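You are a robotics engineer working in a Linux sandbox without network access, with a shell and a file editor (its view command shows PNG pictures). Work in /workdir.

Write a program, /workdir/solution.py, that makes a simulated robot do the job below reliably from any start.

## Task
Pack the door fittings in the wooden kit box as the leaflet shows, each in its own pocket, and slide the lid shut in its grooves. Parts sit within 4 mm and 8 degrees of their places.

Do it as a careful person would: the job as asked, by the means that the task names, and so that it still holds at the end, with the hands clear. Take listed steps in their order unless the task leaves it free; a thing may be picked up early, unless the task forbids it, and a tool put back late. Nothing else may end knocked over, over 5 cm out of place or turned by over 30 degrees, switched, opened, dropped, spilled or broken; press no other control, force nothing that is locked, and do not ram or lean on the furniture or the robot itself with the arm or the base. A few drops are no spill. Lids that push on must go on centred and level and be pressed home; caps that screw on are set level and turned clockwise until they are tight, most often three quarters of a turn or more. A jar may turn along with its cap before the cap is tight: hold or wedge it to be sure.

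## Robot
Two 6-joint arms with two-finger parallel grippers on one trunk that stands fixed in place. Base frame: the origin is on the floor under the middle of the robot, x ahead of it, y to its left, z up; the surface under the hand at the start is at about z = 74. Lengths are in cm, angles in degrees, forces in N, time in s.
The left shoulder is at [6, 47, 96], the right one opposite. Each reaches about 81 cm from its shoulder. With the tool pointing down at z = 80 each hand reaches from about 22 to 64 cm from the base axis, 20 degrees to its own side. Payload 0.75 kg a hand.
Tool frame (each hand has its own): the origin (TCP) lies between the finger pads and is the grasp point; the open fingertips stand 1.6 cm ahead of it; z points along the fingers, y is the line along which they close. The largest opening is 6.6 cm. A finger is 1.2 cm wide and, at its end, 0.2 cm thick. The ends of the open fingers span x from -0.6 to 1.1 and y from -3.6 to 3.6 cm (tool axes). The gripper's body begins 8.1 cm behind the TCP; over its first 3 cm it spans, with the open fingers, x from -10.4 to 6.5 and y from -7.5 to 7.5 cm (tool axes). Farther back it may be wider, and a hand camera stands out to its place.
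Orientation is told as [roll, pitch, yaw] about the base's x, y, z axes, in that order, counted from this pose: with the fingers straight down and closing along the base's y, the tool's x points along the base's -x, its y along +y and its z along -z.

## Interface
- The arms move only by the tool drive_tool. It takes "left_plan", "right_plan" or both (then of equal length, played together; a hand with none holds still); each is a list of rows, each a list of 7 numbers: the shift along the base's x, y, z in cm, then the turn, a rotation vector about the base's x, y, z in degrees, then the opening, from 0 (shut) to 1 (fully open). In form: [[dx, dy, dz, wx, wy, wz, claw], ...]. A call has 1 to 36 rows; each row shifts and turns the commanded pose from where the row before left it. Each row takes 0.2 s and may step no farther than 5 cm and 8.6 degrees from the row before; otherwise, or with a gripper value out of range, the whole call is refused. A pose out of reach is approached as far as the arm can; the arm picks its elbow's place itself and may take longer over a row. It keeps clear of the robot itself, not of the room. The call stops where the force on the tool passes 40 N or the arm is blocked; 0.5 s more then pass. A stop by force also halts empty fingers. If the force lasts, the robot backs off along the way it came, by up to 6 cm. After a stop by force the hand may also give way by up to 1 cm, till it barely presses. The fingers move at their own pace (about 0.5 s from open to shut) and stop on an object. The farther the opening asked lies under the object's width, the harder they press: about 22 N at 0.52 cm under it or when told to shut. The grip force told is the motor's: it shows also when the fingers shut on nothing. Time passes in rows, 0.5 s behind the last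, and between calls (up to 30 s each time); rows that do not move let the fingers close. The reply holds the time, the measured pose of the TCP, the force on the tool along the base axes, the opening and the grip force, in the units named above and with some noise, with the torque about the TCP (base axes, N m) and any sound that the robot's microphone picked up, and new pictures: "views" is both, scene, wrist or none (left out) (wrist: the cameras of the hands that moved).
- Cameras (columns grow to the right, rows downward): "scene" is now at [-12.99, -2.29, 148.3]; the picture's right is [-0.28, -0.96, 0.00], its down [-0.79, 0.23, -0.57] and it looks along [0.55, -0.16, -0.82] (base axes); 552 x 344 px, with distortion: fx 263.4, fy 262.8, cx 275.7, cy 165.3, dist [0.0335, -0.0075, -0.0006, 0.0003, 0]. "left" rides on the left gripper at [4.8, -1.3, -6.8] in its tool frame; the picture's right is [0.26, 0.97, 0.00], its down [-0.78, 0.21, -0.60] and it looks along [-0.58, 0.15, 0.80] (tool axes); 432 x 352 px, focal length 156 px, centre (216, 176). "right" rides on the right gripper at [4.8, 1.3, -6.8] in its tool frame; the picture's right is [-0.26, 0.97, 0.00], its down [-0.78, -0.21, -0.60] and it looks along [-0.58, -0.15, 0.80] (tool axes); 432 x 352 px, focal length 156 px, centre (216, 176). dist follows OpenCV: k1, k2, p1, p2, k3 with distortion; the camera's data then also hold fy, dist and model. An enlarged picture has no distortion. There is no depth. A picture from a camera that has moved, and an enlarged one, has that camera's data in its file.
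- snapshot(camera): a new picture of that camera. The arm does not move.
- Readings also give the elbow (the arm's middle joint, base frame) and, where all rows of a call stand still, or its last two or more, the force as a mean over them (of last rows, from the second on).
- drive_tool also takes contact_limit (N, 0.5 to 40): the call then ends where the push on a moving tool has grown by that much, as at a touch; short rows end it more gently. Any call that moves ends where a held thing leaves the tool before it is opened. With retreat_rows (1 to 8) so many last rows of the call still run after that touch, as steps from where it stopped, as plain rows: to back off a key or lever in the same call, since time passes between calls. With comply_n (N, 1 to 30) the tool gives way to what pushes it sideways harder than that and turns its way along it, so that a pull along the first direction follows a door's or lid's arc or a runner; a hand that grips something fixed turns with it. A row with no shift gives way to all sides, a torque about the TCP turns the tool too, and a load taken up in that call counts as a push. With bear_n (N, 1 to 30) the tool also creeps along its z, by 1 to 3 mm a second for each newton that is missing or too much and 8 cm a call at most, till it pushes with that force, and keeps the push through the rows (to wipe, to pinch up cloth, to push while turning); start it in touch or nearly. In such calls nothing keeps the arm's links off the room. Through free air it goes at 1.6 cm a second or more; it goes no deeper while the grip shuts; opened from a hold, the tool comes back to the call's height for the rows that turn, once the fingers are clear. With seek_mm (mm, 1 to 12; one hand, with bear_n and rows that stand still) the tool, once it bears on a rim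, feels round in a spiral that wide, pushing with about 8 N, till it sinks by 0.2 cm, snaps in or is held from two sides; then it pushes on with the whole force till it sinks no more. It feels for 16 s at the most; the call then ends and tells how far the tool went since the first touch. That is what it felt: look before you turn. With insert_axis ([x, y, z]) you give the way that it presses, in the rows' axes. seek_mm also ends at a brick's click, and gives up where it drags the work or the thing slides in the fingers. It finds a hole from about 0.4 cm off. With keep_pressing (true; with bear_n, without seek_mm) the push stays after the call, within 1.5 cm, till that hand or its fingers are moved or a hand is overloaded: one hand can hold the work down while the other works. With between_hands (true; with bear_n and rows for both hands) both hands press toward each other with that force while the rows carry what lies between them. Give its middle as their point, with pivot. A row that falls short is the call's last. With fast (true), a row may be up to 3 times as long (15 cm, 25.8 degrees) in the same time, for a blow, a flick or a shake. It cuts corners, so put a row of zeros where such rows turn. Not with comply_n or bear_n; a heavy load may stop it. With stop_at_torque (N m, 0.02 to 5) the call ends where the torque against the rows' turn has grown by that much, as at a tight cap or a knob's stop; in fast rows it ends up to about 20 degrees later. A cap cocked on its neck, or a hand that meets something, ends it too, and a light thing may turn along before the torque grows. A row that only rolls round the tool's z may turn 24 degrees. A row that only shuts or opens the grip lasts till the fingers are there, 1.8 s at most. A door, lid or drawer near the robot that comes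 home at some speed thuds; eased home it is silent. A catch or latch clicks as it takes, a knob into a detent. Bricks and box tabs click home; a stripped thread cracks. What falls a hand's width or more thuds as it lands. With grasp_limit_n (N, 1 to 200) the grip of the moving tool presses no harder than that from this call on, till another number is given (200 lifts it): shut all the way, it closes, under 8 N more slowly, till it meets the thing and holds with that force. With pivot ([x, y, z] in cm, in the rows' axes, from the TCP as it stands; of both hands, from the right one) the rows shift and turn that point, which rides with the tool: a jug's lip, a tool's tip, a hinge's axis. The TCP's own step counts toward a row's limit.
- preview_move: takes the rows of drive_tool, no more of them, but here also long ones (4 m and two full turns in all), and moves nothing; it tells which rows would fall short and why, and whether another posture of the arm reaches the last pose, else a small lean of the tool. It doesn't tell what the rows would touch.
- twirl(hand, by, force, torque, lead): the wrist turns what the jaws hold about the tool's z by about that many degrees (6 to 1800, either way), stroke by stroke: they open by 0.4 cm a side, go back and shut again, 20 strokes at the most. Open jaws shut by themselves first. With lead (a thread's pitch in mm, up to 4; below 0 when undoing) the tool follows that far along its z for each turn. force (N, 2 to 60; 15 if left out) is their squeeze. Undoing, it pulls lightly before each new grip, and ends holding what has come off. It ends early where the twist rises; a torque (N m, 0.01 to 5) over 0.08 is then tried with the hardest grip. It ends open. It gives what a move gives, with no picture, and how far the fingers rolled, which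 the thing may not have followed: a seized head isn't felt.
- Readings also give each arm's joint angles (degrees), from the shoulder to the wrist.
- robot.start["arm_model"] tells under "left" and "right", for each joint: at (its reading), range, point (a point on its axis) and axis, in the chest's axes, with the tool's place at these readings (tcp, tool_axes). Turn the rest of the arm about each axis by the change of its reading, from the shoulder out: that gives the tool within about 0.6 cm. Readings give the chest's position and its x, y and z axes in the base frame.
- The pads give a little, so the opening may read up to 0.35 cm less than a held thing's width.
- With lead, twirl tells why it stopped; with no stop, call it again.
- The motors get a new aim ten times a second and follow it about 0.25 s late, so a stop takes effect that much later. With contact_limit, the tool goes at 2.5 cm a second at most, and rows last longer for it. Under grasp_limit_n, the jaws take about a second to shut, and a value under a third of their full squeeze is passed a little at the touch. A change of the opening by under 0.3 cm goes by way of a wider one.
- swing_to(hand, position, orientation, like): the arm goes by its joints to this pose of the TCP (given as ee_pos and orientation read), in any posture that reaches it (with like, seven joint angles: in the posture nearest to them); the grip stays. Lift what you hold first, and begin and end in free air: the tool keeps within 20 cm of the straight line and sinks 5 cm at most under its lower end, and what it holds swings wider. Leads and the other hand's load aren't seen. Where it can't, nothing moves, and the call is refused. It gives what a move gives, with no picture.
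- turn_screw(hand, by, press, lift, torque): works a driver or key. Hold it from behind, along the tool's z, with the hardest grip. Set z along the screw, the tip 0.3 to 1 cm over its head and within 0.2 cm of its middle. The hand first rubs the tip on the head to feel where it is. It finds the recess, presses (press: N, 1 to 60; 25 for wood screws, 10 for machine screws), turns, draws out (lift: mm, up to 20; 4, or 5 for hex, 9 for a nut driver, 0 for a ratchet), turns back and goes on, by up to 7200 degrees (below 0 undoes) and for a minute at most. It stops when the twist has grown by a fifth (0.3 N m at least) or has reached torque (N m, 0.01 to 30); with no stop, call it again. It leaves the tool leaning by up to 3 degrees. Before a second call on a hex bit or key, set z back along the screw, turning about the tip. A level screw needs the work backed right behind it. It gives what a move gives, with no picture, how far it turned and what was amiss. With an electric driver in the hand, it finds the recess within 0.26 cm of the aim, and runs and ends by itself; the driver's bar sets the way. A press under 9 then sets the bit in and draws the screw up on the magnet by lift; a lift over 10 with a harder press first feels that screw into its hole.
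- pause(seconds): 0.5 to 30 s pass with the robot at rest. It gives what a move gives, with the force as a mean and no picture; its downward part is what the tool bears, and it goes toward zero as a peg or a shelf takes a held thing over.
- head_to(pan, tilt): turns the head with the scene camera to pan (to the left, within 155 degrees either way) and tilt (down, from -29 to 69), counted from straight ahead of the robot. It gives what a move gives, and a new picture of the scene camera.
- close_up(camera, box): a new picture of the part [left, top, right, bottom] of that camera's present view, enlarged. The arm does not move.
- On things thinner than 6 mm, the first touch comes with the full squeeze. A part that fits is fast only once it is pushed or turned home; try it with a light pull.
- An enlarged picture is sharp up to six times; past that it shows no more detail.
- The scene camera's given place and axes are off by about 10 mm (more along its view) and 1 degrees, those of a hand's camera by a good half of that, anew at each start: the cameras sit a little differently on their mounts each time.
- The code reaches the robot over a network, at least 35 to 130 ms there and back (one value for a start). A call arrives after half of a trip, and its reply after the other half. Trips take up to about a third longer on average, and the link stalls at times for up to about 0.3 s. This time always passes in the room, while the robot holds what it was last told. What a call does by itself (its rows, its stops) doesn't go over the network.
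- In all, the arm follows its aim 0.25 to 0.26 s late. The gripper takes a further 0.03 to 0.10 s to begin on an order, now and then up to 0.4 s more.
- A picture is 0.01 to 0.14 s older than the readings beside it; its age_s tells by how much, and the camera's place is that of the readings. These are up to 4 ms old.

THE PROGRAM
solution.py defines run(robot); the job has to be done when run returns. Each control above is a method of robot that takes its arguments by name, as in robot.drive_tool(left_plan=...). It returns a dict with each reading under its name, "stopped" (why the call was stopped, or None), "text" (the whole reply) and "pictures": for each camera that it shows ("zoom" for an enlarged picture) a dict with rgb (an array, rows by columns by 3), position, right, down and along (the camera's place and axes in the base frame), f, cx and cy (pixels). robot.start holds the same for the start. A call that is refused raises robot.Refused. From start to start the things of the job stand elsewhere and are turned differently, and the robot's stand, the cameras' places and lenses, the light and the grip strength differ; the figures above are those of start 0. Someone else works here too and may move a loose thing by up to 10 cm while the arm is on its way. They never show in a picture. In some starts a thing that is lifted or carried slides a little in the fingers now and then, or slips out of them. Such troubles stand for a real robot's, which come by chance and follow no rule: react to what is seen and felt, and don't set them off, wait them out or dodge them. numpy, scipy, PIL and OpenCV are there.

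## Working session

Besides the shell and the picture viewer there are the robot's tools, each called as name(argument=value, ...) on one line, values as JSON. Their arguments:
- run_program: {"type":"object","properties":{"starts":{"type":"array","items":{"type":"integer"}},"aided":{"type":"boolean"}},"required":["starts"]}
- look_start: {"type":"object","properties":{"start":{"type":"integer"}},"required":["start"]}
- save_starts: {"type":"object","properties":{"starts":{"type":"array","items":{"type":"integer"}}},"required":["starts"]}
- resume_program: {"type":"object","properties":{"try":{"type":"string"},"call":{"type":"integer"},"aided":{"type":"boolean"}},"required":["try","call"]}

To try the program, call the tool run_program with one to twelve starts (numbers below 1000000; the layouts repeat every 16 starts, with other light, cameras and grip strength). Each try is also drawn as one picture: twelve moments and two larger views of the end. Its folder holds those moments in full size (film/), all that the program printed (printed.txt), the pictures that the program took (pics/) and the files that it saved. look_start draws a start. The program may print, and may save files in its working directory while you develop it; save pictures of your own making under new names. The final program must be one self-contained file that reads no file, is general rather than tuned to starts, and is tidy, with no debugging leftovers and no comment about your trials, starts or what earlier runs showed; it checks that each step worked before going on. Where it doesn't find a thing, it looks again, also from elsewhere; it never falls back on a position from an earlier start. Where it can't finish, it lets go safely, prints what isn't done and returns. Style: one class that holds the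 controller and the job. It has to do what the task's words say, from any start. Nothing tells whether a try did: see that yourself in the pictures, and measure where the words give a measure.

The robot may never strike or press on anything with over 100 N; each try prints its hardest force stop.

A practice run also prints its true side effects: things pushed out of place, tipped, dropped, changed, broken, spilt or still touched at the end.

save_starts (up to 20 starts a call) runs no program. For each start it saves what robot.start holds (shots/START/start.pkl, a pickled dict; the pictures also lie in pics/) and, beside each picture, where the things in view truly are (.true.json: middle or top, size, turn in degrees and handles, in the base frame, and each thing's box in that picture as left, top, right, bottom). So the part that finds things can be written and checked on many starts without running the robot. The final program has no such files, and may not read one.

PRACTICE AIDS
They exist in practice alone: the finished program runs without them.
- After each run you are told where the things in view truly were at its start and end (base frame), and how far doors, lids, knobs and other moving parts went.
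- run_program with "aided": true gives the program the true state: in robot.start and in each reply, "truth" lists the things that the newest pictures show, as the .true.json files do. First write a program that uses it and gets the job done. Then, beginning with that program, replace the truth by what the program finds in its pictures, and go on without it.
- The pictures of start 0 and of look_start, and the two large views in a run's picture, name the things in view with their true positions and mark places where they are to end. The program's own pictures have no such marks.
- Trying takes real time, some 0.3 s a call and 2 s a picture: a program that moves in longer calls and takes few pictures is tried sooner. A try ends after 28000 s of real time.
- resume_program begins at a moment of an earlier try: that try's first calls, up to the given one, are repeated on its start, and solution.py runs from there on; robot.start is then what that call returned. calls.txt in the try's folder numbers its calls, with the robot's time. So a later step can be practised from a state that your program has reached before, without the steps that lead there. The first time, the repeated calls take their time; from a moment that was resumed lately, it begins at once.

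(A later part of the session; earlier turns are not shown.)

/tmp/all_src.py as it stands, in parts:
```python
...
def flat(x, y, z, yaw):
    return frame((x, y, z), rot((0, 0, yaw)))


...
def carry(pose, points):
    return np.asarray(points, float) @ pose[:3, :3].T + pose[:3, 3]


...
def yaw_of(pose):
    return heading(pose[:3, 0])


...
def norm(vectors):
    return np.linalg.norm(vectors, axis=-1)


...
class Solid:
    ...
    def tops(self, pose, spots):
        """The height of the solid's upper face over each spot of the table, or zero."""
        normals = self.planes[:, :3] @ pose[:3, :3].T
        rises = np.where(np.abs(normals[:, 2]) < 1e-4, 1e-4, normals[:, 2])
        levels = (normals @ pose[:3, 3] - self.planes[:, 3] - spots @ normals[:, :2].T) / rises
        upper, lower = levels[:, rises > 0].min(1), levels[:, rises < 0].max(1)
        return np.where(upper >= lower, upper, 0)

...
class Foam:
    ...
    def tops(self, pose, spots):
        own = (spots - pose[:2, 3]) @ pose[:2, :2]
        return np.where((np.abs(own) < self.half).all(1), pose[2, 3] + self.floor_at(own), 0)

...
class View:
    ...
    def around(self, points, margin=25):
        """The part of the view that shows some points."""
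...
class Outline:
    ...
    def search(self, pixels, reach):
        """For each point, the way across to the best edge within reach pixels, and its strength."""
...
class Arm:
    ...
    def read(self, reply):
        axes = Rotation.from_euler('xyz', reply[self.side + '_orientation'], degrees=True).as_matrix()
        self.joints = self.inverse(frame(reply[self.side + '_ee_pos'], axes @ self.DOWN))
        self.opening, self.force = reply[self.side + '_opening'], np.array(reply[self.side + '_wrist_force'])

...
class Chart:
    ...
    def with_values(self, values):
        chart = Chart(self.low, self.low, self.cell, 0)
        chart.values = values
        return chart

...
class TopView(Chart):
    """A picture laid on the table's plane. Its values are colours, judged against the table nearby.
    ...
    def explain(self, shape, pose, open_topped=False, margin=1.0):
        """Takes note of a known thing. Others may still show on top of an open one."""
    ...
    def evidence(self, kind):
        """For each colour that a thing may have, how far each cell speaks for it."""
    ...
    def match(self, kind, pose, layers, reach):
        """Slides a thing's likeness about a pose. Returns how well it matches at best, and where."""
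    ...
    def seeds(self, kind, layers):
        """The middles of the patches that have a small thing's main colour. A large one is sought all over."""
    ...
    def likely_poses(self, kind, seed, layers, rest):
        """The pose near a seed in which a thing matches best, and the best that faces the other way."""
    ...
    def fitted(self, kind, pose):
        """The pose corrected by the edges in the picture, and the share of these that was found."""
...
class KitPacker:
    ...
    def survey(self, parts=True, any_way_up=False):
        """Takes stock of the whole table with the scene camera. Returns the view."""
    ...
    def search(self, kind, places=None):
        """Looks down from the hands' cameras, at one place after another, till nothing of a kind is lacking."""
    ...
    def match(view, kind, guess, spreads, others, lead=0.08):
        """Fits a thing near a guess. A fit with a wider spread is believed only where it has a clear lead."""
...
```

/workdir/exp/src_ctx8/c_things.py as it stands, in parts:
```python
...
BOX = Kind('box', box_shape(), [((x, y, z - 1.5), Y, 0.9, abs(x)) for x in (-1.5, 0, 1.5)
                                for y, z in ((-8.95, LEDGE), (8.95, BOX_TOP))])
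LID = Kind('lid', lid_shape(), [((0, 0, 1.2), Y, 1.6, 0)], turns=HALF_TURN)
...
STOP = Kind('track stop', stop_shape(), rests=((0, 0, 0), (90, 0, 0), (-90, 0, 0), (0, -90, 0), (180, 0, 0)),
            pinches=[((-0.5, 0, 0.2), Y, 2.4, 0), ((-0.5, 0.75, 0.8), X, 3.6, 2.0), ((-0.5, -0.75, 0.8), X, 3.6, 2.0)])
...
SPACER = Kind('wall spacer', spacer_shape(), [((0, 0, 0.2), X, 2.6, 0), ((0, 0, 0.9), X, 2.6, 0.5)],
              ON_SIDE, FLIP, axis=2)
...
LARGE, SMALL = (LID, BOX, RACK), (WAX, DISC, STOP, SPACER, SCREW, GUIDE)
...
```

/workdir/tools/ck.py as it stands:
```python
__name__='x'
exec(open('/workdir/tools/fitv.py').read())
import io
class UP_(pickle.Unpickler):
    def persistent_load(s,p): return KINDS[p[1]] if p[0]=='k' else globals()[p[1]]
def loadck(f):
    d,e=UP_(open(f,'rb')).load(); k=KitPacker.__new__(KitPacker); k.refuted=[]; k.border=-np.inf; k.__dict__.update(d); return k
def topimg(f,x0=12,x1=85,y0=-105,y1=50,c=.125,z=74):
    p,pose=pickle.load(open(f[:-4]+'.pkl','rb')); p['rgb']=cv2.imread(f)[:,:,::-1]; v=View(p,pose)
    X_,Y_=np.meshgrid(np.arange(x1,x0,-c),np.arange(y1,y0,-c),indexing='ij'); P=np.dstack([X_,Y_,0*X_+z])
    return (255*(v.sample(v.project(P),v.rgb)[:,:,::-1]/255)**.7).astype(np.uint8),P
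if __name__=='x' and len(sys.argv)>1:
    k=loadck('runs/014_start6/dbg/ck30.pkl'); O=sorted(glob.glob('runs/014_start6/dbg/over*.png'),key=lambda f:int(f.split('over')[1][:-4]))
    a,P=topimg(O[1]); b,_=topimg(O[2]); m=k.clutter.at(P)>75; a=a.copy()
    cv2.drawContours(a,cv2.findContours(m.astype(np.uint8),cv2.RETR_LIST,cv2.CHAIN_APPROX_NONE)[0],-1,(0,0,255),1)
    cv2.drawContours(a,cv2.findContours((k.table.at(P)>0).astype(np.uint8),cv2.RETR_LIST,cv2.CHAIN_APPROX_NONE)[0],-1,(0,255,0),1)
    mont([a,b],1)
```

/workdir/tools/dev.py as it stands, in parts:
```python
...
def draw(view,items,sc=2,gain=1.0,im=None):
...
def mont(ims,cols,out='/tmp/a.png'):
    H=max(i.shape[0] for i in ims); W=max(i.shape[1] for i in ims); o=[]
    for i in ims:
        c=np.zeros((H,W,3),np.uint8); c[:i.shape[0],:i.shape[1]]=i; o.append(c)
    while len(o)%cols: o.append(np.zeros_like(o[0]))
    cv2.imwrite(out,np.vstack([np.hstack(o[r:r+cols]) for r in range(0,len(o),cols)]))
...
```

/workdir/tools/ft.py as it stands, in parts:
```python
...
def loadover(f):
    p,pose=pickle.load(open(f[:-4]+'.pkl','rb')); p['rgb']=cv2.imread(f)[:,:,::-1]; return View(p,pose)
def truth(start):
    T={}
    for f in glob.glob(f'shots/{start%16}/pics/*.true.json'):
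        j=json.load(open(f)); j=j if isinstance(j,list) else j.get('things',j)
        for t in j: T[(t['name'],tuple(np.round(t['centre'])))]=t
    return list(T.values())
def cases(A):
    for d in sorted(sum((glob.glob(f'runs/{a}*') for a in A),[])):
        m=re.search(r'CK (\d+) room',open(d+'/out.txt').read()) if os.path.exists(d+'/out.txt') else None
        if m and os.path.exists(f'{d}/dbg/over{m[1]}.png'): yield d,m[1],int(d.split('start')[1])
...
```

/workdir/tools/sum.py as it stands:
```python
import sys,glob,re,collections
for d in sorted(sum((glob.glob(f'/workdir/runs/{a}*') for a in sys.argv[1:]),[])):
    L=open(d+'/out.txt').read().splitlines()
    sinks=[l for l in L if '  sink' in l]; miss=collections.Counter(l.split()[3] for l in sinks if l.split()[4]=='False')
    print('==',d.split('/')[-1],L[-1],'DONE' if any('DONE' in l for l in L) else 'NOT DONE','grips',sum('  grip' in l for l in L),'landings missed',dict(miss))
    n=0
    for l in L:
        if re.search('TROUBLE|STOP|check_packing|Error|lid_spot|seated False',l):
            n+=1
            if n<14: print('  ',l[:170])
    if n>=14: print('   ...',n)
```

View /tmp/a.png

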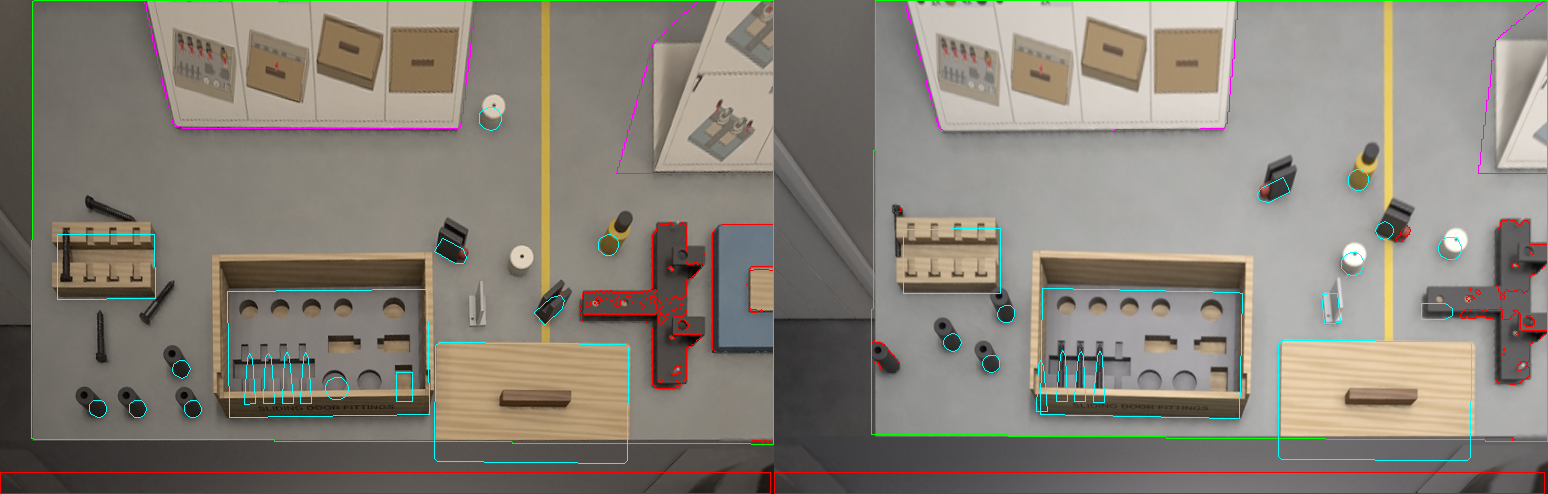

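```bash
cd /workdir && cat tools/ft.py; grep stock runs/029_start22/out.txt | head -2 | cut -c1-330; for s in 0 12 15 24 25 21; do python3 tools/sum.py 029_start$s | grep -v lid_spot | cut -c1-190; grep stock runs/029_start$s/out.txt | grep -E "\[[0-9. -]*\] |lacking \[\(" | tail -n +1 | grep -oE "^\[[0-9 ]*\]|[a-z]*:[0-9.]*\[[^]]*\]|lacking.*" | tr '\n' ' '; echo; done
```

```text
# ft.py [run prefixes] : redo the first stock-taking of saved runs, compare with the truth
import sys; A=sys.argv[1:]; sys.argv=sys.argv[:1]
exec(open('/workdir/tools/ck.py').read())
import re,resource
def loadover(f):
    p,pose=pickle.load(open(f[:-4]+'.pkl','rb')); p['rgb']=cv2.imread(f)[:,:,::-1]; return View(p,pose)
def truth(start):
    T={}
    for f in glob.glob(f'shots/{start%16}/pics/*.true.json'):
        j=json.load(open(f)); j=j if isinstance(j,list) else j.get('things',j)
        for t in j: T[(t['name'],tuple(np.round(t['centre'])))]=t
    return list(T.values())
def cases(A):
    for d in sorted(sum((glob.glob(f'runs/{a}*') for a in A),[])):
        m=re.search(r'CK (\d+) room',open(d+'/out.txt').read()) if os.path.exists(d+'/out.txt') else None
        if m and os.path.exists(f'{d}/dbg/over{m[1]}.png'): yield d,m[1],int(d.split('start')[1])
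if 'line' in A:
    for d,n,s in cases([a for a in A if a!='line']):
        v=loadover(f'{d}/dbg/over{n}.png'); w=TopView(v,(8,-125),(90,58),.25); y=np.median(w.points[w.line][:,1]); T=truth(s)
        print(d,'line',y,'box',[round(t['centre'][1]-y,1) for t in T if 'box' in t['name']],'parts beyond',round(min(t['centre'][1] for t in T if any(k.name in t['name'] for k in SMALL))-y,1),'left edge',w.points[w.table][:,1].max()-y)
else:
  for d,n,s in cases(A):
    k=loadck(f'{d}/dbg/ck{n}.pkl'); v=loadover(f'{d}/dbg/over{n}.png'); k.overview=lambda:v; k.search=lambda *a:None; k.refuted=[]; k.things=[t for t in k.things if t.kind in(BOX,LID)]
    seen=[]; oc=TopView.candidates
    def cand(s_,kind,*a):
        r=oc(s_,kind,*a); seen.extend((kind,m,p) for m,p in r); return r
    TopView.candidates=cand; t0=time.process_time(); k.survey(); TopView.candidates=oc
    T=truth(s); err=lambda kind,p:min(norm(p[:2,3]-t['centre'][:2]) for t in T if kind.name in t['name'])
    mer=lambda th:next(m for kk,m,p in seen if p is th.pose)
    good=sorted((round(float(mer(th)),2),th.kind.name.split()[-1]) for th in k.things if th.kind.small and err(th.kind,th.pose)<1.6)
    bad=[(th.kind.name,th.place,round(mer(th),2)) for th in k.things if th.kind.small and err(th.kind,th.pose)>=1.6]
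    near=lambda p:min(norm(p[:2,3]-t['centre'][:2]) for t in T if any(x.name in t['name'] for x in SMALL))
    fake=sorted(((round(float(m-k.doubt(kk,p[:3,3])),2),kk.name.split()[-1],str(np.round(p[:2,3]))) for kk,m,p in seen if kk.small and near(p)>3.5),reverse=True)
    print(d[5:],len(good),'weak',good[:3],'BAD' if bad else '',bad or '','fake',fake[:2],'rack',1-k.lacking(RACK),f'{time.process_time()-t0:.0f}s',resource.getrusage(0).ru_maxrss//1024,'MB',flush=True)
[32 98] stock lid:0.6 box:0.7 spacer:0.6 spacer:0.6 screw:0.6 screw:0.6 disc:0.7 spacer:0.7 disc:0.7 screw:0.7 stop:0.6 pot:0.7 guide:0.6 spacer:58.3[ 53.41 -37.59  75.9 ] stop:13.2[ 41.25 -45.46  75.8 ] lacking [('coach screw', 1)]
[103 273] stock lid:0.8 box:0.7 spacer:0.8 spacer:0.6 disc:0.8 spacer:0.7 disc:0.8 screw:0.8 stop:0.6 pot:0.7 guide:0.6 spacer:58.3[ 53.41 -37.59  75.9 ] stop:13.2[ 41.25 -45.46  75.8 ] screw:0.7 screw:3.7[30.76 14.7  74.59] lacking []
== 029_start0 [384 805] END real 1238 cpu 104 MB 352 DONE grips 20 landings missed {'screw': 1, 'guide': 1, 'stop': 2, 'pot': 1, 'spacer': 2}
   [356 738]   check_packing empty 0 TRUE-OFF ['coach screw [-0.08 -0.02  0.  ] tilt 30', 'coach screw [0.02 0.12 0.  ] tilt 60']
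[32 100] lacking [] 
== 029_start12 [404 855] END real 1290 cpu 110 MB 353 DONE grips 20 landings missed {'guide': 2, 'disc': 2, 'stop': 1, 'spacer': 3}
   [64 195] TROUBLE the coach screw is not where it was in ['pack', 'take', 'examine', 'sight']
   [125 308] TROUBLE there is no way to grip the coach screw in ['persist', 'pack', 'pack', 'take']
   [377 789]   check_packing empty 0 TRUE-OFF []
[32 100] lacking [] [73 206] lacking [] [140 341] lacking [] 
== 029_start15 [514 1056] END real 1524 cpu 132 MB 365 DONE grips 22 landings missed {'screw': 8, 'guide': 3, 'stop': 6, 'spacer': 3}
   [47 159]   STOP stopped in row 9 (right hand): the force on the tool passed its limit at 40 N (the readings are from after the stop); the commanded pose is now the measur
   [47 159] TROUBLE stopped in row 9 (right hand): the force on the tool passed its limit at 40 N (the readings are from after the stop); the commanded pose is now the measu
   [77 226] TROUBLE the coach screw is not where it was in ['take', 'examine', 'sight_neighbours', 'sight']
   [78 226] TROUBLE the coach screw is not where it was in ['pack', 'take', 'examine', 'sight']
   [168 392] TROUBLE the coach screw does not find its pocket in ['persist', 'pack', 'pack', 'insert']
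   [204 461] TROUBLE the fingers do not get round the coach screw in ['pack', 'take', 'g', 'grip']
   [395 832]   STOP stopped in row 10 (left hand): the held thing left the tool; the commanded pose is now the measured one
   [395 832] TROUBLE stopped in row 10 (left hand): the held thing left the tool; the commanded pose is now the measured one in ['pack', 'insert', 'travel', 'follow']
   [486 989]   check_packing empty 0 TRUE-OFF ['coach screw [-0.04  0.04  0.  ] tilt 30', 'coach screw [-0.04 -0.01  0.  ] tilt 30']
[32 99] lacking [] [61 178] lacking [] [61 178] lacking [] [87 238] lacking [] [184 418] lacking [] [213 475] lacking [] [404 842] lacking [] 
== 029_start24 [369 762] END real 1170 cpu 113 MB 336 DONE grips 20 landings missed {'stop': 1, 'pot': 3}
   [341 695]   check_packing empty 0 TRUE-OFF ['coach screw [-0.1   0.15  0.  ] tilt 30']
[32 98] lacking [('track stop', 1)] 
== 029_start25 [421 824] END real 1298 cpu 110 MB 365 DONE grips 19 landings missed {'screw': 2, 'guide': 7, 'stop': 4, 'spacer': 6}
   [98 254] TROUBLE the coach screw is not where it was in ['pack', 'take', 'examine', 'sight']
   [393 757]   check_packing empty 0 TRUE-OFF ['coach screw [-0.07 -0.04  0.  ] tilt 30', 'coach screw [-0.07  0.    0.  ] tilt 30']
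[32 98] lacking [] [107 266] lacking [] 
== 029_start21 [441 908] END real 1370 cpu 110 MB 352 DONE grips 20 landings missed {'screw': 8, 'disc': 1, 'stop': 1, 'spacer': 8}
   [43 148] TROUBLE the lid is not where it was in ['make_room', 'take', 'examine', 'sight']
   [75 228] TROUBLE the screw rest is not where it was in ['take', 'examine', 'sight_neighbours', 'sight']
   [413 840]   check_packing empty 0 TRUE-OFF ['coach screw [-0.05 -0.02  0.  ] tilt 30']
[32 100] lacking [] [51 159] lacking [] [51 159] lacking [] 
```

```bash
cd /workdir && sed -n 76,231p src/d_vision.py
```

```text
class Outline:
    """The edge points of a shape that should show in a view, and the contrast across each."""

    def __init__(self, view, shape, pose, others, most=900):
        self.view, self.shiny = view, shape.shiny
        origin = view.pose[:3, 3]
        points, ways = carry(pose, shape.points), shape.ways @ pose[:3, :3].T
        pixels = view.project(points)
        along = view.project(points + 0.01 * ways) - pixels
        ahead = (points - origin) @ view.pose[:3, 2]
        keep = np.flatnonzero(view.inside(pixels, 3) & (ahead > 1.5)
                              & (norm(along) * ahead > 0.003 * view.focal[0]))
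        pixels, across = pixels[keep], unit(along[keep]) @ np.array([[0, 1], [-1, 0]])
        probe = np.maximum(1.4, 0.06 * view.focal[0] / ahead[keep, None]) * across
        rays = view.rays(np.vstack([pixels + k * probe for k in (-1, 1, 0, -0.35, 0.35)]))
        depth, look = cast([(shape, pose)] + list(others), origin, rays)
        before, after, _, just_before, just_after = look.reshape(5, -1, 2)
        scale = np.maximum(before[:, :1], after[:, :1]) + 0.08
        contrast, sharp = (after - before) / scale, (just_after - just_before) / scale
        shown = depth.reshape(5, -1)[2] > norm(points[keep] - origin) - 0.12
        with np.errstate(invalid='ignore'):
            plain = (norm(contrast) > 0.24) & (norm(after - before) > 0.2)
            good = np.flatnonzero(shown & plain & (norm(sharp - contrast) < 0.5 * norm(contrast)))
        if len(good) > most:
            good = good[np.linspace(0, len(good) - 1, most).astype(int)]
        self.index = keep[good]
        self.points, self.across, self.contrast = shape.points[self.index], across[good], contrast[good]

    def motion(self, pose):
        """The pixels of the points, and how they move with each of the six parts of a nudge."""
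        pixels = self.view.project(carry(pose, self.points))
        moved = [self.view.project(carry(nudged(pose, 0.01 * step), self.points)) for step in np.eye(6)]
        return pixels, (np.stack(moved, -1) - pixels[..., None]) / 0.01

    def agreement(self, change):
        """How well changes of the two channels, one row for each point, match the contrast expected."""
        if self.shiny:
            return np.abs(change[..., 0]) / 0.25
        way = unit(self.contrast)[:, None]
        along = (change * way).sum(-1)
        aside = np.abs(change[..., 0] * way[..., 1] - change[..., 1] * way[..., 0])
        return (along - 0.4 * aside) / np.minimum(norm(self.contrast), 0.6)[:, None]

    def scores(self, pose, steps, slopes):
        """How well each of many nudges of the pose lays the points on edges of the picture."""
        pixels, motion = self.motion(pose)
        seen = self.view.sample(pixels[:, None] + (motion @ steps.T).transpose(0, 2, 1), slopes)
        change = seen[..., :2] * self.across[:, None, :1] + seen[..., 2:] * self.across[:, None, 1:]
        return np.clip(self.agreement(change), -0.2, 0.7).sum(0)

    def search(self, pixels, reach):
        """For each point, the way across to the best edge within reach pixels, and its strength."""
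        offsets = np.arange(-2 * np.ceil(reach) - 3, 2 * np.ceil(reach) + 4) / 2
        line = pixels[:, None] + offsets[:, None] * self.across[:, None]
        side = 0.8 * self.across[:, None, ::-1] * [1, -1]
        profile = (self.view.sample(line) + self.view.sample(line + side) + self.view.sample(line - side)) / 3
        change = (profile[:, 4:] - profile[:, :-4]) / (profile[..., 0].max(1) + 6)[:, None, None]
        match = self.agreement(change)
        if self.shiny:
            match -= 1.5 * np.median(match)
        before, middle, after = match[:, :-2], match[:, 1:-1], match[:, 2:]
        offsets = offsets[3:-3]
        merit = np.sqrt(np.clip(middle, 0, 1)) * np.exp(-0.6 * (offsets / reach) ** 2)
        merit[(middle < before) | (middle < after)] = 0
        each, best = np.arange(len(pixels)), merit.argmax(1)
        before, middle, after = before[each, best], middle[each, best], after[each, best]
        fine = np.clip(0.25 * (after - before) / np.maximum(2 * middle - before - after, 1e-6), -0.25, 0.25)
        return offsets[best] + fine, np.where(merit[each, best] > 0, np.clip(middle, 0, 1), 0)


class Fit:
    """The pose of a shape that best lays its edges on those in the views.

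    spread holds the standard deviations of the guess, as a nudge, or a matrix whose columns are
    independent nudges. Afterwards share is the part of the expected edge points that were found,
    and information the inverse covariance that the pictures alone give.
    """

    def __init__(self, views, shape, guess, spread, others=(), start=None, sweep=True):
        self.views, self.shape, self.others, self.guess = views, shape, others, guess
        self.spread = np.diag(spread) if np.ndim(spread) == 1 else spread
        self.pose = guess if start is None else start
        self.share, self.found, self.information = 0.0, 0, np.zeros((6, 6))
        if sweep:
            self.sweep()
        self.refine()

    def outlines(self, most):
        outlines = [Outline(view, self.shape, self.pose, self.others, most) for view in self.views]
        return [outline for outline in outlines if len(outline.points) > 3]

    def sweep(self):
        """Draws poses about the guess, in rounds that narrow, and keeps the best."""
        random = np.random.default_rng(0)
        centres, width = np.zeros((1, 6)), 1.2
        outlines = self.outlines(220)
        if not outlines:
            return
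        motions = [outline.motion(self.pose)[1] @ self.spread for outline in outlines]
        travel = [np.sqrt((motion ** 2).sum((1, 2)).mean()) for motion in motions]
        stiffness = sum(np.einsum('nij,nik->jk', m, m) / len(m) / t ** 2 for m, t in zip(motions, travel))
        strengths, ways = np.linalg.eigh(stiffness / len(motions))
        for _ in range(7):
            sizes = np.minimum(width / np.sqrt(np.maximum(strengths / strengths[-1], 1e-6)), 1.1)
            draws = centres[np.arange(1200) % len(centres)] + (random.normal(size=(1200, 6)) * sizes) @ ways.T
            draws[:len(centres)] = centres
            blurs = [np.clip(0.25 * width * t, 1.0, 6.0) for t in travel]
            merit = sum(o.scores(self.pose, draws @ self.spread.T, o.view.slopes(blur))
                        for o, blur in zip(outlines, blurs))
            merit -= 0.002 * sum(len(o.points) for o in outlines) * (draws ** 2).sum(1)
            centres = draws[np.argsort(-merit)[:10]]
            if width * max(travel) < 2.5:
                break
            width *= 0.45
        self.pose = nudged(self.pose, self.spread @ centres[0])

    def refine(self):
        prior = np.linalg.inv(self.spread @ self.spread.T + 1e-10 * np.eye(6))
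        for round_, reach in enumerate((6, 4, 4, 3, 3, 2, 2)):
            if round_ % 3 == 0:
                outlines = self.outlines(900)
            if not outlines:
                self.share, self.found = 0.0, 0
                return
            rows, offsets, strengths = [], [], []
            for outline in outlines:
                pixels, motion = outline.motion(self.pose)
                offset, strength = outline.search(pixels, reach)
                rows.append(np.einsum('ni,nij->nj', outline.across, motion))
                offsets.append(offset)
                strengths.append(strength)
            rows, offsets, strengths = np.vstack(rows), np.concatenate(offsets), np.concatenate(strengths)
            trust = np.clip((strengths - 0.12) / 0.3, 0, 1)
            step = np.zeros(6)
            for _ in range(4):
                miss = offsets - rows @ step
                weights = trust / (1 + (miss / (0.3 * reach)) ** 2) ** 2
                self.information = (rows.T * weights) @ rows
                step = np.linalg.solve(self.information + prior,
                                       (rows.T * weights) @ offsets + prior @ gap(self.guess, self.pose))
            self.pose = nudged(self.pose, step)
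        found = (np.abs(miss) < 1.2) & (strengths > 0.2)
        self.found, self.share = int(found.sum()), found.mean()

    def redness(self, piece):
        """Above zero if the views are red where a piece of the shape should show, and below zero if they are not."""
        points, total = carry(self.pose, 0.6 * piece.corners + 0.4 * piece.middle), 0.0
        for view in self.views:
            origin, pixels = view.pose[:3, 3], view.project(points)
            _, look = cast([(self.shape, self.pose)] + list(self.others), origin, unit(points - origin))
            red, green, blue = view.sample(pixels[None], view.rgb)[0].T
            shown = view.inside(pixels) & (look[:, 1] > look[:, 0])
            total += np.mean(shown * ((red + blue - 2 * green) / (red + green + blue + 10) - 0.1))
        return total
```

```bash
cd /workdir && python3 - <<'E'
import glob,re,collections
S=collections.defaultdict(list)
for d in sorted(glob.glob('runs/02[689]_*')):
    try: L=open(d+'/out.txt').read().splitlines()
    except: continue
    for i,l in enumerate(L):
        m=re.search(r'  grip (.*) at ',l)
        if m:
            k=m[1].split()[-1]; j=i-1
            while j>0 and 'fit' not in L[j]: j-=1
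            n=L[j].split()[0]; F=[]
            while L[j].split()[0]==n and 'fit' in L[j]:
                p=L[j].split(); 
                if p[3].endswith(k): F.append((float(p[4]),int(p[5]),d[5:],p[3]))
                j-=1
            if F: S[k].append(max(F))
for k,v in S.items():
    v.sort(); print(k,len(v),'median',v[len(v)//2][0],v[:5])
E
python3 tools/ft.py 029 2>&1 | cut -c1-330
```

```text
spacer 93 median 0.91 [(0.6, 89, '026_start2', '034_116_spacer'), (0.63, 98, '028_start12', '353_375_spacer'), (0.68, 105, '029_start12', '355_417_spacer'), (0.71, 54, '029_start12', '329_399_spacer'), (0.73, 90, '028_start18', '034_120_spacer')]
screw 128 median 0.84 [(0.53, 71, '029_start25', '058_213_screw'), (0.56, 68, '028_start18', '121_197_screw'), (0.57, 67, '026_start2', '096_168_screw'), (0.57, 75, '029_start15', '089_212_screw'), (0.58, 69, '026_start9', '056_180_screw')]
stop 64 median 0.97 [(0.64, 130, '029_start13', '286_429_stop'), (0.65, 125, '029_start0', '034_173_stop'), (0.65, 141, '028_start13', '268_585_stop'), (0.66, 145, '029_start0', '209_312_stop'), (0.68, 128, '029_start12', '257_350_stop')]
lid 48 median 0.95 [(0.85, 211, '029_start0', '051_181_lid'), (0.85, 217, '028_start13', '277_588_lid'), (0.86, 204, '028_start0', '051_147_lid'), (0.86, 221, '028_start12', '043_122_lid'), (0.88, 225, '029_start12', '043_162_lid')]
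box 66 median 0.92 [(0.8, 341, '026_start9', '340_401_box'), (0.8, 373, '029_start15', '488_526_box'), (0.83, 378, '026_start2', '719_698_box'), (0.84, 610, '028_start1', '049_132_box'), (0.86, 398, '028_start18', '422_412_box')]
guide 29 median 0.66 [(0.51, 125, '026_start2', '499_519_guide'), (0.52, 101, '029_start25', '153_297_guide'), (0.55, 95, '029_start12', '172_288_guide'), (0.56, 125, '029_start15', '253_347_guide'), (0.58, 129, '026_start9', '127_235_guide')]
disc 55 median 0.98 [(0.88, 96, '028_start14', '044_116_disc'), (0.89, 82, '028_start11', '186_263_disc'), (0.9, 82, '028_start19', '204_283_disc'), (0.91, 84, '026_start2', '516_532_disc'), (0.92, 86, '028_start12', '198_274_disc')]
pot 30 median 0.89 [(0.71, 158, '026_start8', '038_135_pot'), (0.75, 160, '029_start25', '284_395_pot'), (0.76, 168, '028_start24', '034_116_pot'), (0.77, 153, '028_start11', '034_151_pot'), (0.78, 162, '028_start12', '276_328_pot')]
029_start0 14 weak [(1.07, 'guide'), (1.11, 'screw'), (1.4, 'pot')]   fake [(0.83, 'stop', '[ 46. -50.]'), (0.64, 'guide', '[ 80. -20.]')] rack 1 26s 234 MB
029_start12 14 weak [(1.24, 'guide'), (1.4, 'stop'), (1.42, 'pot')]   fake [(0.67, 'guide', '[63. 12.]'), (0.64, 'guide', '[64. 12.]')] rack 1 22s 242 MB
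029_start13 14 weak [(1.19, 'screw'), (1.25, 'guide'), (1.33, 'disc')]   fake [(0.95, 'guide', '[48. -6.]'), (0.95, 'guide', '[48. -6.]')] rack 1 26s 254 MB
029_start15 14 weak [(1.2, 'stop'), (1.22, 'screw'), (1.25, 'guide')]   fake [(0.81, 'stop', '[ 46. -50.]'), (0.66, 'guide', '[56. 24.]')] rack 1 20s 254 MB
029_start21 14 weak [(1.24, 'guide'), (1.34, 'screw'), (1.39, 'disc')]   fake [(0.95, 'guide', '[75. 13.]'), (0.9, 'screw', '[ 55. -20.]')] rack 1 23s 254 MB
029_start22 11 weak [(1.19, 'guide'), (1.38, 'pot'), (1.38, 'stop')] BAD [('wall spacer', array([ 53.41, -37.59,  75.9 ]), np.float64(1.07)), ('track stop', array([ 41.25, -45.46,  75.8 ]), np.float64(0.88))] fake [(0.84, 'stop', '[ 41. -45.]'), (0.77, 'stop', '[ 41. -45.]')] rack 1 21s 254 MB
029_start24 13 weak [(1.2, 'guide'), (1.25, 'screw'), (1.28, 'stop')]   fake [(0.92, 'guide', '[ 75. -24.]'), (0.86, 'guide', '[62. 10.]')] rack 1 21s 254 MB
029_start25 14 weak [(1.1, 'pot'), (1.24, 'screw'), (1.25, 'guide')]   fake [(0.82, 'stop', '[ 46. -41.]'), (0.76, 'stop', '[56. 35.]')] rack 1 27s 254 MB
```

```bash
cd /workdir && cat > tools/ft2.py <<'E'
# ft2.py run : all candidates near each true thing; picture of the colour classes
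import sys; A=sys.argv[1:]; sys.argv=sys.argv[:1]
src=open('/workdir/tools/ft.py').read().split("if 'line' in A")[0].split('\n',2)[2]; exec(src)
for d,n,s in cases(A):
    k=loadck(f'{d}/dbg/ck{n}.pkl'); v=loadover(f'{d}/dbg/over{n}.png'); k.overview=lambda:v; k.search=lambda *a:None; k.refuted=[]; k.things=[t for t in k.things if t.kind in(BOX,LID)]
    seen=[]; oc=TopView.candidates; tops=[]
    def cand(s_,kind,*a):
        r=oc(s_,kind,*a); seen.extend((kind,m,p) for m,p in r); 
        if kind.small and not tops: tops.append((s_,s_.unknown.copy()))
        return r
    TopView.candidates=cand; k.survey(); TopView.candidates=oc
    for t in truth(s):
        if any(x.name in t['name'] for x in SMALL): print(t['name'],t['centre'][:2],sorted({(round(float(m),2),kk.name.split()[-1]) for kk,m,p in seen if norm(p[:2,3]-t['centre'][:2])<3},reverse=True)[:4])
    top,unk=tops[0]; pal=np.array([[128,128,128],[0,0,0],[255,255,255],[100,170,210],[0,230,255],[0,0,255],[255,80,0]],np.uint8)
    im=pal[top.values]; im[unk]=(im[unk]*.6+np.array([0,60,0])).astype(np.uint8)
    mont([cv2.resize(x[::-1,::-1].copy(),None,fx=1.2,fy=1.2) for x in (np.clip(255*(top.rgb[:,:,::-1]/255)**.7,0,255).astype(np.uint8),im)],2)
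E
python3 tools/ft2.py 029_start22; sed -n 1,140p src/c_things.py
```

```text
wall spacer [32.5, 36.4] [(0.88, 'spacer'), (0.6, 'stop')]
wall spacer [36.0, 27.3] [(1.51, 'spacer'), (0.96, 'stop'), (0.82, 'stop')]
wall spacer [40.2, 19.2] [(1.4, 'spacer'), (1.11, 'stop'), (0.9, 'stop')]
wall spacer [32.7, 21.5] [(1.52, 'spacer'), (0.92, 'stop'), (0.79, 'stop')]
coach screw [27.5, 21.1] [(1.49, 'screw'), (1.22, 'screw')]
coach screw [58.6, 29.8] [(1.4, 'screw'), (1.02, 'screw'), (0.58, 'guide')]
coach screw [51.6, 35.2] []
coach screw [57.8, 22.9] [(1.45, 'screw'), (1.13, 'screw')]
track stop [58.7, -20.7] [(1.38, 'stop'), (1.22, 'stop'), (1.04, 'spacer'), (0.62, 'guide')]
track stop [52.5, -38.5] [(1.07, 'spacer'), (1.06, 'spacer'), (1.0, 'stop'), (0.83, 'stop')]
anti-jump disc [37.0, -36.3] [(1.42, 'disc')]
anti-jump disc [26.1, -34.1] [(1.4, 'disc')]
floor guide [41.1, -29.4] [(1.19, 'guide')]
wax pot [60.3, -33.5] [(1.38, 'pot')]


BOX_TOP, LEDGE, FOAM_TOP, FLOOR = 6.86, 5.57, 2.0, 0.67
LID_HOME = 17.9
SPACER_SPOTS = [(-11.2 + 4.6 * i, 5.5) for i in range(4)]
DISC_SPOTS = [(1.2, -5.3), (6.3, -5.3)]
SCREW_SPOTS = [-11.8 + 2.8 * i for i in range(4)]
RACK_SPOTS = [-5.14 + 3.43 * i for i in range(4)]
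PINCH = np.array([0.35, 0.0, 1.35])
SLACK = 0.6


def box_shape():
    """The box about the middle of its base: x along it, y towards its back wall."""
    pockets = [(circle(x, y, 1.36), FLOOR) for x, y in SPACER_SPOTS]
    pockets += [(circle(x, y, 1.76), 1.26) for x, y in DISC_SPOTS]
    pockets += [(circle(10.0, 5.3, 1.61), FLOOR), (rectangle(10.04, 12.56, -7.46, -2.94), FLOOR),
                (rectangle(-13.6, -1.63, -4.58, -1.83), 0.88)]
    stop = np.array([[-1.86, -1.26], [1.86, -1.26], [1.86, -0.78], [2.88, -0.78],
                     [2.88, 0.78], [1.86, 0.78], [1.86, 1.26], [-1.86, 1.26]])
    pockets += [(stop + [2.2, 0.2], FLOOR), (stop * [-1, 1] + [10.4, 0.2], FLOOR)]
    for x in SCREW_SPOTS:
        pockets += [(rectangle(x - 0.515, x + 0.515, -1.83, 0.38), 1.54),
                    (rectangle(x - 0.515, x + 0.515, -6.74, -4.58), 1.54),
                    (rectangle(x - 0.88, x + 0.88, -7.54, -6.74), 1.1)]
    walls = [block(-14, 14, 8.5, 9.4, 0, BOX_TOP), block(-14, 14, -9.4, -8.5, 0, LEDGE)]
    for side in (1, -1):
        walls += [block(14 * side, 15 * side, -9.4, 9.4, 0, LEDGE),
                  block(14.55 * side, 15 * side, -9.4, 9.4, LEDGE, BOX_TOP),
                  block(14 * side, 14.55 * side, -6.6, 9.4, LEDGE, BOX_TOP)]
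    return Shape([Solid(wall, 'wood') for wall in walls] + [Foam(14, 8.5, FOAM_TOP, FLOOR, pockets)], 0.3)


def lid_shape():
    corner = np.array([[14.45, 8.42], [13.97, 8.9]])
    board = np.vstack([corner, corner[::-1] * [-1, 1], -corner, -corner[::-1] * [-1, 1]])
    return Shape([Solid(prism(board, 0, 0.6), 'wood'), Solid(block(-4.9, 4.9, -0.8, 0.8, 0.6, 2.4), 'walnut')], 0.3)


def rack_shape():
    """The screw rest: two bars with a slot for each screw, its head towards -y."""
    blocks = [(-7.3, 7.3, -4.85, 4.8, 0, 0.6), (-7.3, 7.3, -4.85, -4.05, 0.6, 2), (-7.3, 7.3, -4.05, -3.25, 0.6, 1.1),
              (-7.3, 7.3, -3.25, -1.2, 0.6, 1.54), (-7.3, 7.3, 1.8, 3.87, 0.6, 1.54), (-7.3, 7.3, 3.87, 4.8, 0.6, 2)]
    for half, y0, y1, floor in ((0.88, -4.05, -3.25, 1.1), (0.515, -3.25, -1.2, 1.54), (0.515, 1.8, 3.87, 1.54)):
        ribs = np.r_[-7.3, np.add.outer(RACK_SPOTS, (-half, half)).ravel(), 7.3].reshape(-1, 2)
        blocks += [(x0, x1, y0, y1, floor, 2) for x0, x1 in ribs]
    return Shape([Solid(block(*sizes), 'wood') for sizes in blocks], 0.25)


def screw_shape():
    pieces = [turned([(-3.8, 0.82), (-3.22, 0.82)], 6), turned([(-3.22, 0.445), (-0.5, 0.445)], 12, 15),
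              turned([(-0.5, 0.4), (3.08, 0.4), (3.8, 0.03)], 12, 15)]
    return Shape([Solid(piece[:, [0, 2, 1]], 'black') for piece in pieces], 0.15)


def guide_shape():
    pieces = [Solid(block(-1.2, 1.2, -2.2, 2.2, -1.7, -1.3), 'metal'),
              Solid(block(-0.24, 0.24, -2.19, 2.19, -1.3, 1.7), 'metal')]
    holes = [Solid(prism(circle(0.78 * side, 1.2 * side, 0.225, 16), -1.7, -1.295), 'hole') for side in (1, -1)]
    return Shape(pieces + holes, 0.15, shiny=True)


def disc_shape():
    return Shape([Solid(turned([(-0.9, 1.6), (-0.78, 1.705), (0.78, 1.705), (0.9, 1.61)], 32), 'white'),
                  Solid(turned([(-0.905, 0.296), (0.905, 0.296)], 12), 'black')], 0.15)


def stop_shape():
    body = [bevelled(-2.3, 1.29, y0, y1, -1.8, top, 0.065)
            for y0, y1, top in ((-1.2, 1.2, -0.18), (-1.2, -0.37, 1.8), (0.37, 1.2, 1.8))]
    bumper = turned([(1.29, 0.705), (2.0, 0.705), (2.3, 0.51)], 16)[:, [2, 0, 1]] - 0.9 * UP
    return Shape([Solid(piece, 'black') for piece in body] + [Solid(bumper, 'red')], 0.15)


def wax_shape():
    return Shape([Solid(turned([(-2.3, 1.4), (-2.14, 1.55), (0.5, 1.55), (1.0, 1.05)], 32), 'yellow'),
                  Solid(turned([(1.0, 1.052), (2.21, 1.052), (2.3, 0.96)], 24), 'black')], 0.15)


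def spacer_shape():
    return Shape([Solid(turned([(-1.9, 1.19), (-1.79, 1.303), (1.79, 1.303), (1.9, 1.19)], 24), 'black'),
                  Solid(turned([(-1.905, 0.548), (1.905, 0.548)], 16), 'hole')], 0.15)


def finger_section(z):
    """The corners of a finger's cut at a place along the tool; y counts outward from the gap."""
    x0, x1, outer = (np.interp(z, (-8, -5, -2, 1.49), values) for values in (
        (-3.0, -2.54, -1.43, -0.14), (2.7, 2.14, 1.51, 0.84), (3.0, 2.96, 1.76, 0.18)))
    return np.c_[rectangle(x0, x1, 0.104 * (1.5 - z), outer), np.full(4, z)]


def fingers_shape(opening):
    ring = circle(1.43, -5.14, 1.4, 12)
    knuckle = np.vstack([np.c_[ring[:, 0], np.full(12, y), ring[:, 1]] for y in (0.6, 2.7)] + [finger_section(-8)])
    blades = [np.vstack([finger_section(z) for z in ends]) for ends in ((1.49, -2), (-2, -5))]

    def pair(corners, look):
        return [Solid((corners + [0, opening / 2, 0]) * [1, side, 1], look) for side in (1, -1)]

    return Shape(pair(blades[0], 'finger') + pair(blades[1], 'finger'), 0.12, bare=pair(knuckle, 'unknown'))


def hand_points():
    """Points on the shut hand's lower skin, and the way that each goes for a centimetre of opening."""
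    cuts = [finger_section(z) for z in (1.49, 1.0, 0.4, -0.3, -1.1, -2, -3, -4, -5, -6.4)]
    finger = np.vstack(cuts + [(cut[2:3] + cut[3:]) / 2 for cut in cuts])
    body = []
    for x0, x1, half, z in ((-3.8, 3.8, 8.0, -7.5), (4.0, 7.0, 2.8, -6.2), (-10.9, -4.5, 2.8, -7.5),
                            (-10.9, 4.5, 2.8, -12.5), (-3.8, 3.8, 8.0, -11.5)):
        rim = np.c_[rectangle(x0, x1, -half, half), np.full(4, z)]
        body += [rim, dotted(zip(rim, np.roll(rim, 1, 0)), 1.0 if z > -10 else 3.0)[0]]
    points = np.vstack([finger, finger * [1, -1, 1]] + body)
    ways = np.zeros_like(points)
    ways[:2 * len(finger), 1] = np.repeat([0.5, -0.5], len(finger))
    return points, ways


HAND_POINTS, HAND_WAYS = hand_points()
HAND_BULK = Shape([Solid(block(*sizes), 'unknown') for sizes in (
    (-4, 4, -8, 8, -13, -7), (-11.5, 7.5, -3.5, 3.5, -14, -5), (-4.5, 4.5, -4.5, 4.5, -24, -13))], 9.0)
FOREARM_BULK = Shape([Solid(block(-32, 3, -4, 4, -4, 4), 'unknown')], 9.0)
PLATFORM_EDGE, PLATFORM_TOP = 17.2, 83.5
PLATFORM = Shape([Solid(block(-10, PLATFORM_EDGE + 2.1, -61.5, 61.5, 77.3, PLATFORM_TOP), 'unknown')], 9.0)


def hand_at(openings):
    return HAND_POINTS + np.multiply.outer(openings, HAND_WAYS)


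class Kind:
    """A sort of thing: its shape, how it may be gripped, how it can lie, and the turns that leave it as it was.

    A pinch is a point, the line along which the fingers close there, the width, and a cost.
    The first rest is the usual one.
    """

    def __init__(self, name, shape, pinches=(), rests=((0, 0, 0),), turns=((0, 0, 0),), axis=None):
        self.name, self.shape, self.axis = name, shape, axis
        self.turns = np.array([frame(axes=rot(turn)) for turn in turns])
        if axis == 2:
```

View /tmp/a.png

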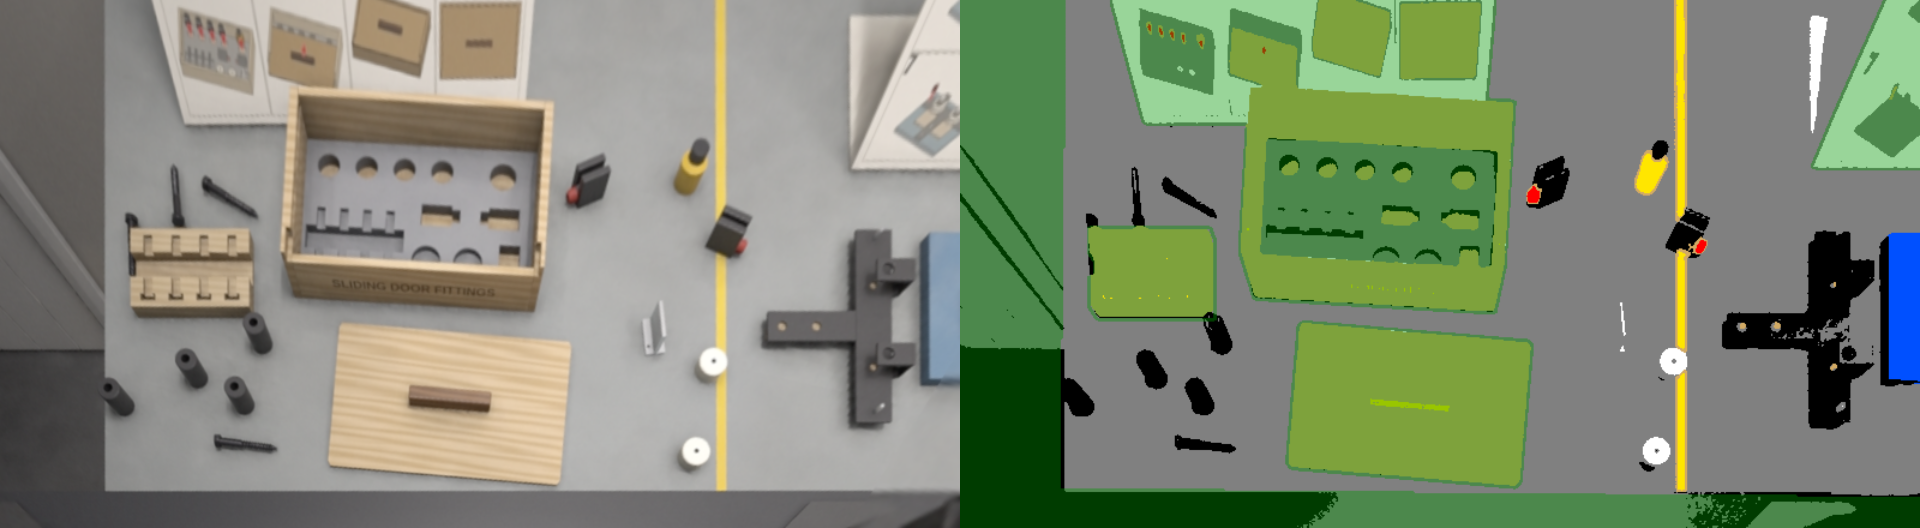

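```bash
cd /workdir && cat > /tmp/t1.py <<'E'
import sys; A=['029_start22']; sys.argv=sys.argv[:1]
src=open('/workdir/tools/ft.py').read().split("if 'line' in A")[0].split('\n',2)[2]; exec(src)
for d,n,s in cases(A):
    k=loadck(f'{d}/dbg/ck{n}.pkl'); v=loadover(f'{d}/dbg/over{n}.png'); k.things=[t for t in k.things if not t.kind.small]
    whole=TopView(v,(8,-125),(90,58),.25); top=TopView(v,(18,-68),(84,52),.15,whole.with_values(whole.table))
    for t in k.things: top.explain(t.kind.shape,t.pose)
    ims=[]
    for kind in (STOP,SPACER):
        layers=top.evidence(kind)
        for seed in top.seeds(kind,layers):
            if norm(seed[:2]-(54,-39))<4:
                for score,pose in top.likely_poses(kind,seed,layers,kind.rests[0]):
                    p,share=top.fitted(kind,pose); print(kind.name,seed,score,pose[:3,3],yaw_of(pose),share,p[:3,3],yaw_of(p))
                    vv=v.around(carry(p,kind.shape.corners),30); ims.append(draw(vv,[(kind.shape,p,[])],4,gain=1.8))
    print([top.match(STOP,flat(53.2,-38.3,74,y)@STOP.rests[0],top.evidence(STOP),1.5)[0].round(2) for y in range(-180,180,15)])
    mont(ims,4)
E
python3 /tmp/t1.py; sed -n 140,227p src/c_things.py
```

```text
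track stop [ 54.67 -38.67  74.  ] 0.55362815 [ 53.23 -37.8   75.8 ] 135.0 0.46831955922865015 [ 53.72 -38.13  75.8 ] 124.56453148896595
track stop [ 54.67 -38.67  74.  ] 0.663458 [ 53.98 -38.55  75.8 ] -45.00000000000002 0.5592705167173252 [ 53.67 -38.62  75.8 ] -53.37631152820445
wall spacer [ 54.38 -38.38  74.  ] 0.7207321 [ 53.3  -37.91  75.91] 0.0 0.5893719806763285 [ 53.41 -37.59  75.9 ] -5.504708772426022e-06
wall spacer [ 56.32 -40.17  74.  ] 0.70935714 [ 53.25 -37.87  75.91] 0.0 0.5845410628019324 [ 53.4  -37.59  75.9 ] -5.5519054477524525e-06
[np.float32(0.5), np.float32(0.45), np.float32(0.46), np.float32(0.55), np.float32(0.66), np.float32(0.6), np.float32(0.53), np.float32(0.52), np.float32(0.58), np.float32(0.65), np.float32(0.53), np.float32(0.52), np.float32(0.5), np.float32(0.48), np.float32(0.48), np.float32(0.49), np.float32(0.54), np.float32(0.51), np.float32(0.46), np.float32(0.44), np.float32(0.47), np.float32(0.55), np.float32(0.46), np.float32(0.52)]
        if axis == 2:
            self.turns = np.array([flat(0, 0, 0, yaw) @ turn for turn in self.turns for yaw in range(0, 360, 15)])
        self.rests = [frame(-UP * (shape.corners @ rot(rest)[2]).min(), rot(rest)) for rest in rests]
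        self.radius = norm(shape.corners[:, :2]).max()
        self.small = self.radius < 5
        grips = [(self.grip(point, line * side, swing), width, cost)
                 for point, line, width, cost in pinches for side in ((1,) if axis == 2 else (1, -1))
                 for swing in (range(-180, 180, 10) if len(rests) > 1 else range(-60, 61, 10))]
        if axis == 1:
            grips = [(shifted(grip, -grip[:3, 2] * sunk), width, cost + 4 * sunk) for grip, width, cost in grips
                     if (sunk := self.sunk(grip, width)) < 0.5]
        grips = [grip for grip in grips if not self.fouls(*grip[:2])]
        self.grips, self.widths, self.costs = (np.array([grip[k] for grip in grips]) for k in range(3))

    @staticmethod
    def grip(point, line, swing):
        """The tool's pose in the thing's frame when it pinches a point."""
        along = rot(line * swing) @ unit(line * line[2] - UP)
        axes = np.c_[np.cross(line, along), line, along]
        return frame(point - axes @ PINCH, axes)

    def sunk(self, grip, width):
        """How far a grip must draw back for the fingertips just to touch the table."""
        tool = self.rests[0] @ grip
        return max((carry(tool, hand_at(width + SLACK))[:, 2].min() + 0.17) / tool[2, 2], 0)

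    def fouls(self, grip, width):
        points = carry(grip, hand_at(width + 0.2))
        return any(piece.holds(points, 0.03).any() for piece in self.shape.pieces if isinstance(piece, Solid))

    def yaws(self, pose, step):
        """The turns about the upright, a step apart, that make the thing look different from its present pose."""
        if self.axis == 2:
            return range(0, 1 if abs(pose[2, 2]) > 0.98 else 180 if len(self.turns) > 24 else 360, step)
        return range(0, 360 // len(self.turns) if pose[2, 2] > 0.98 else 360, step)

    def levelled(self, pose):
        """The same pose, spun about the thing's own round axis till its x lies level."""
        if self.axis is None or abs(pose[2, self.axis]) > 0.98:
            return pose
        axis = pose[:3, self.axis]
        x = unit(np.cross(axis, UP))
        return frame(pose[:3, 3], np.c_[x, axis, np.cross(x, axis)] if self.axis == 1 else
                     np.c_[x, np.cross(axis, x), axis])


X, Y = np.eye(3)[:2]
HALF_TURN = ((0, 0, 0), (0, 0, 180))
FLIP = ((0, 0, 0), (180, 0, 0))
ON_SIDE = ((0, 0, 0), (90, 0, 0))
BOX = Kind('box', box_shape(), [((x, y, z - 1.5), Y, 0.9, abs(x)) for x in (-1.5, 0, 1.5)
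                                for y, z in ((-8.95, LEDGE), (8.95, BOX_TOP))])
LID = Kind('lid', lid_shape(), [((0, 0, 1.2), Y, 1.6, 0)], turns=HALF_TURN)
RACK = Kind('screw rest', rack_shape())
SCREW = Kind('coach screw', screw_shape(), axis=1, rests=((-2.2, 0, 0),), pinches=[
    (rot((0, roll, 0)) @ (0, y, -0.25), rot((0, roll, 0)) @ X, 0.85, 0.8 * abs(y - 0.4))
    for y in (-2.1, -1.2, -0.3, 0.4, 1.3, 2.2) for roll in (-35, -28, -20, -10, 0, 10, 20, 28, 35)])
GUIDE = Kind('floor guide', guide_shape(), turns=HALF_TURN, rests=((0, 0, 0), (0, 107, 0)),
             pinches=[((0, 0, 0.5), X, 0.5, 0), ((0, 0, 1.0), X, 0.5, 0.5), ((0, 0, 0.6), Y, 4.4, 2.0)])
DISC = Kind('anti-jump disc', disc_shape(), [((0, 0, 0.3), X, 3.4, 0)], ON_SIDE, FLIP, axis=2)
STOP = Kind('track stop', stop_shape(), rests=((0, 0, 0), (90, 0, 0), (-90, 0, 0), (0, -90, 0), (180, 0, 0)),
            pinches=[((-0.5, 0, 0.2), Y, 2.4, 0), ((-0.5, 0.75, 0.8), X, 3.6, 2.0), ((-0.5, -0.75, 0.8), X, 3.6, 2.0)])
WAX = Kind('wax pot', wax_shape(), [((0, 0, -0.2), X, 3.1, 0), ((0, 0, 1.55), X, 2.14, 1.0)],
           ON_SIDE + ((180, 0, 0),), axis=2)
SPACER = Kind('wall spacer', spacer_shape(), [((0, 0, 0.2), X, 2.6, 0), ((0, 0, 0.9), X, 2.6, 0.5)],
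              ON_SIDE, FLIP, axis=2)

# The seats of the parts in the box, in the order of the leaflet.
SEATS = ([(SCREW, flat(x, -3.64, 2.0, 0)) for x in SCREW_SPOTS]
         + [(GUIDE, flat(11.3, -5.2, 2.35, 0))] + [(DISC, flat(x, y, 2.13, 0)) for x, y in DISC_SPOTS]
         + [(STOP, flat(2.7, 0.2, 2.45, 0)), (STOP, flat(9.9, 0.2, 2.45, 180))]
         + [(WAX, flat(10.0, 5.3, 2.95, 0))] + [(SPACER, flat(x, y, 2.55, 0)) for x, y in SPACER_SPOTS])
LARGE, SMALL = (LID, BOX, RACK), (WAX, DISC, STOP, SPACER, SCREW, GUIDE)


class Thing:
    """A thing on the table. What is packed has a seat, its pose in the box. Snags are mishaps in the hand."""

    def __init__(self, kind, pose):
        self.kind, self.pose, self.seat, self.snags = kind, pose, None, 0

    @property
    def place(self):
        return self.pose[:3, 3]

    @property
    def corners(self):
        return carry(self.pose, self.kind.shape.corners)
```

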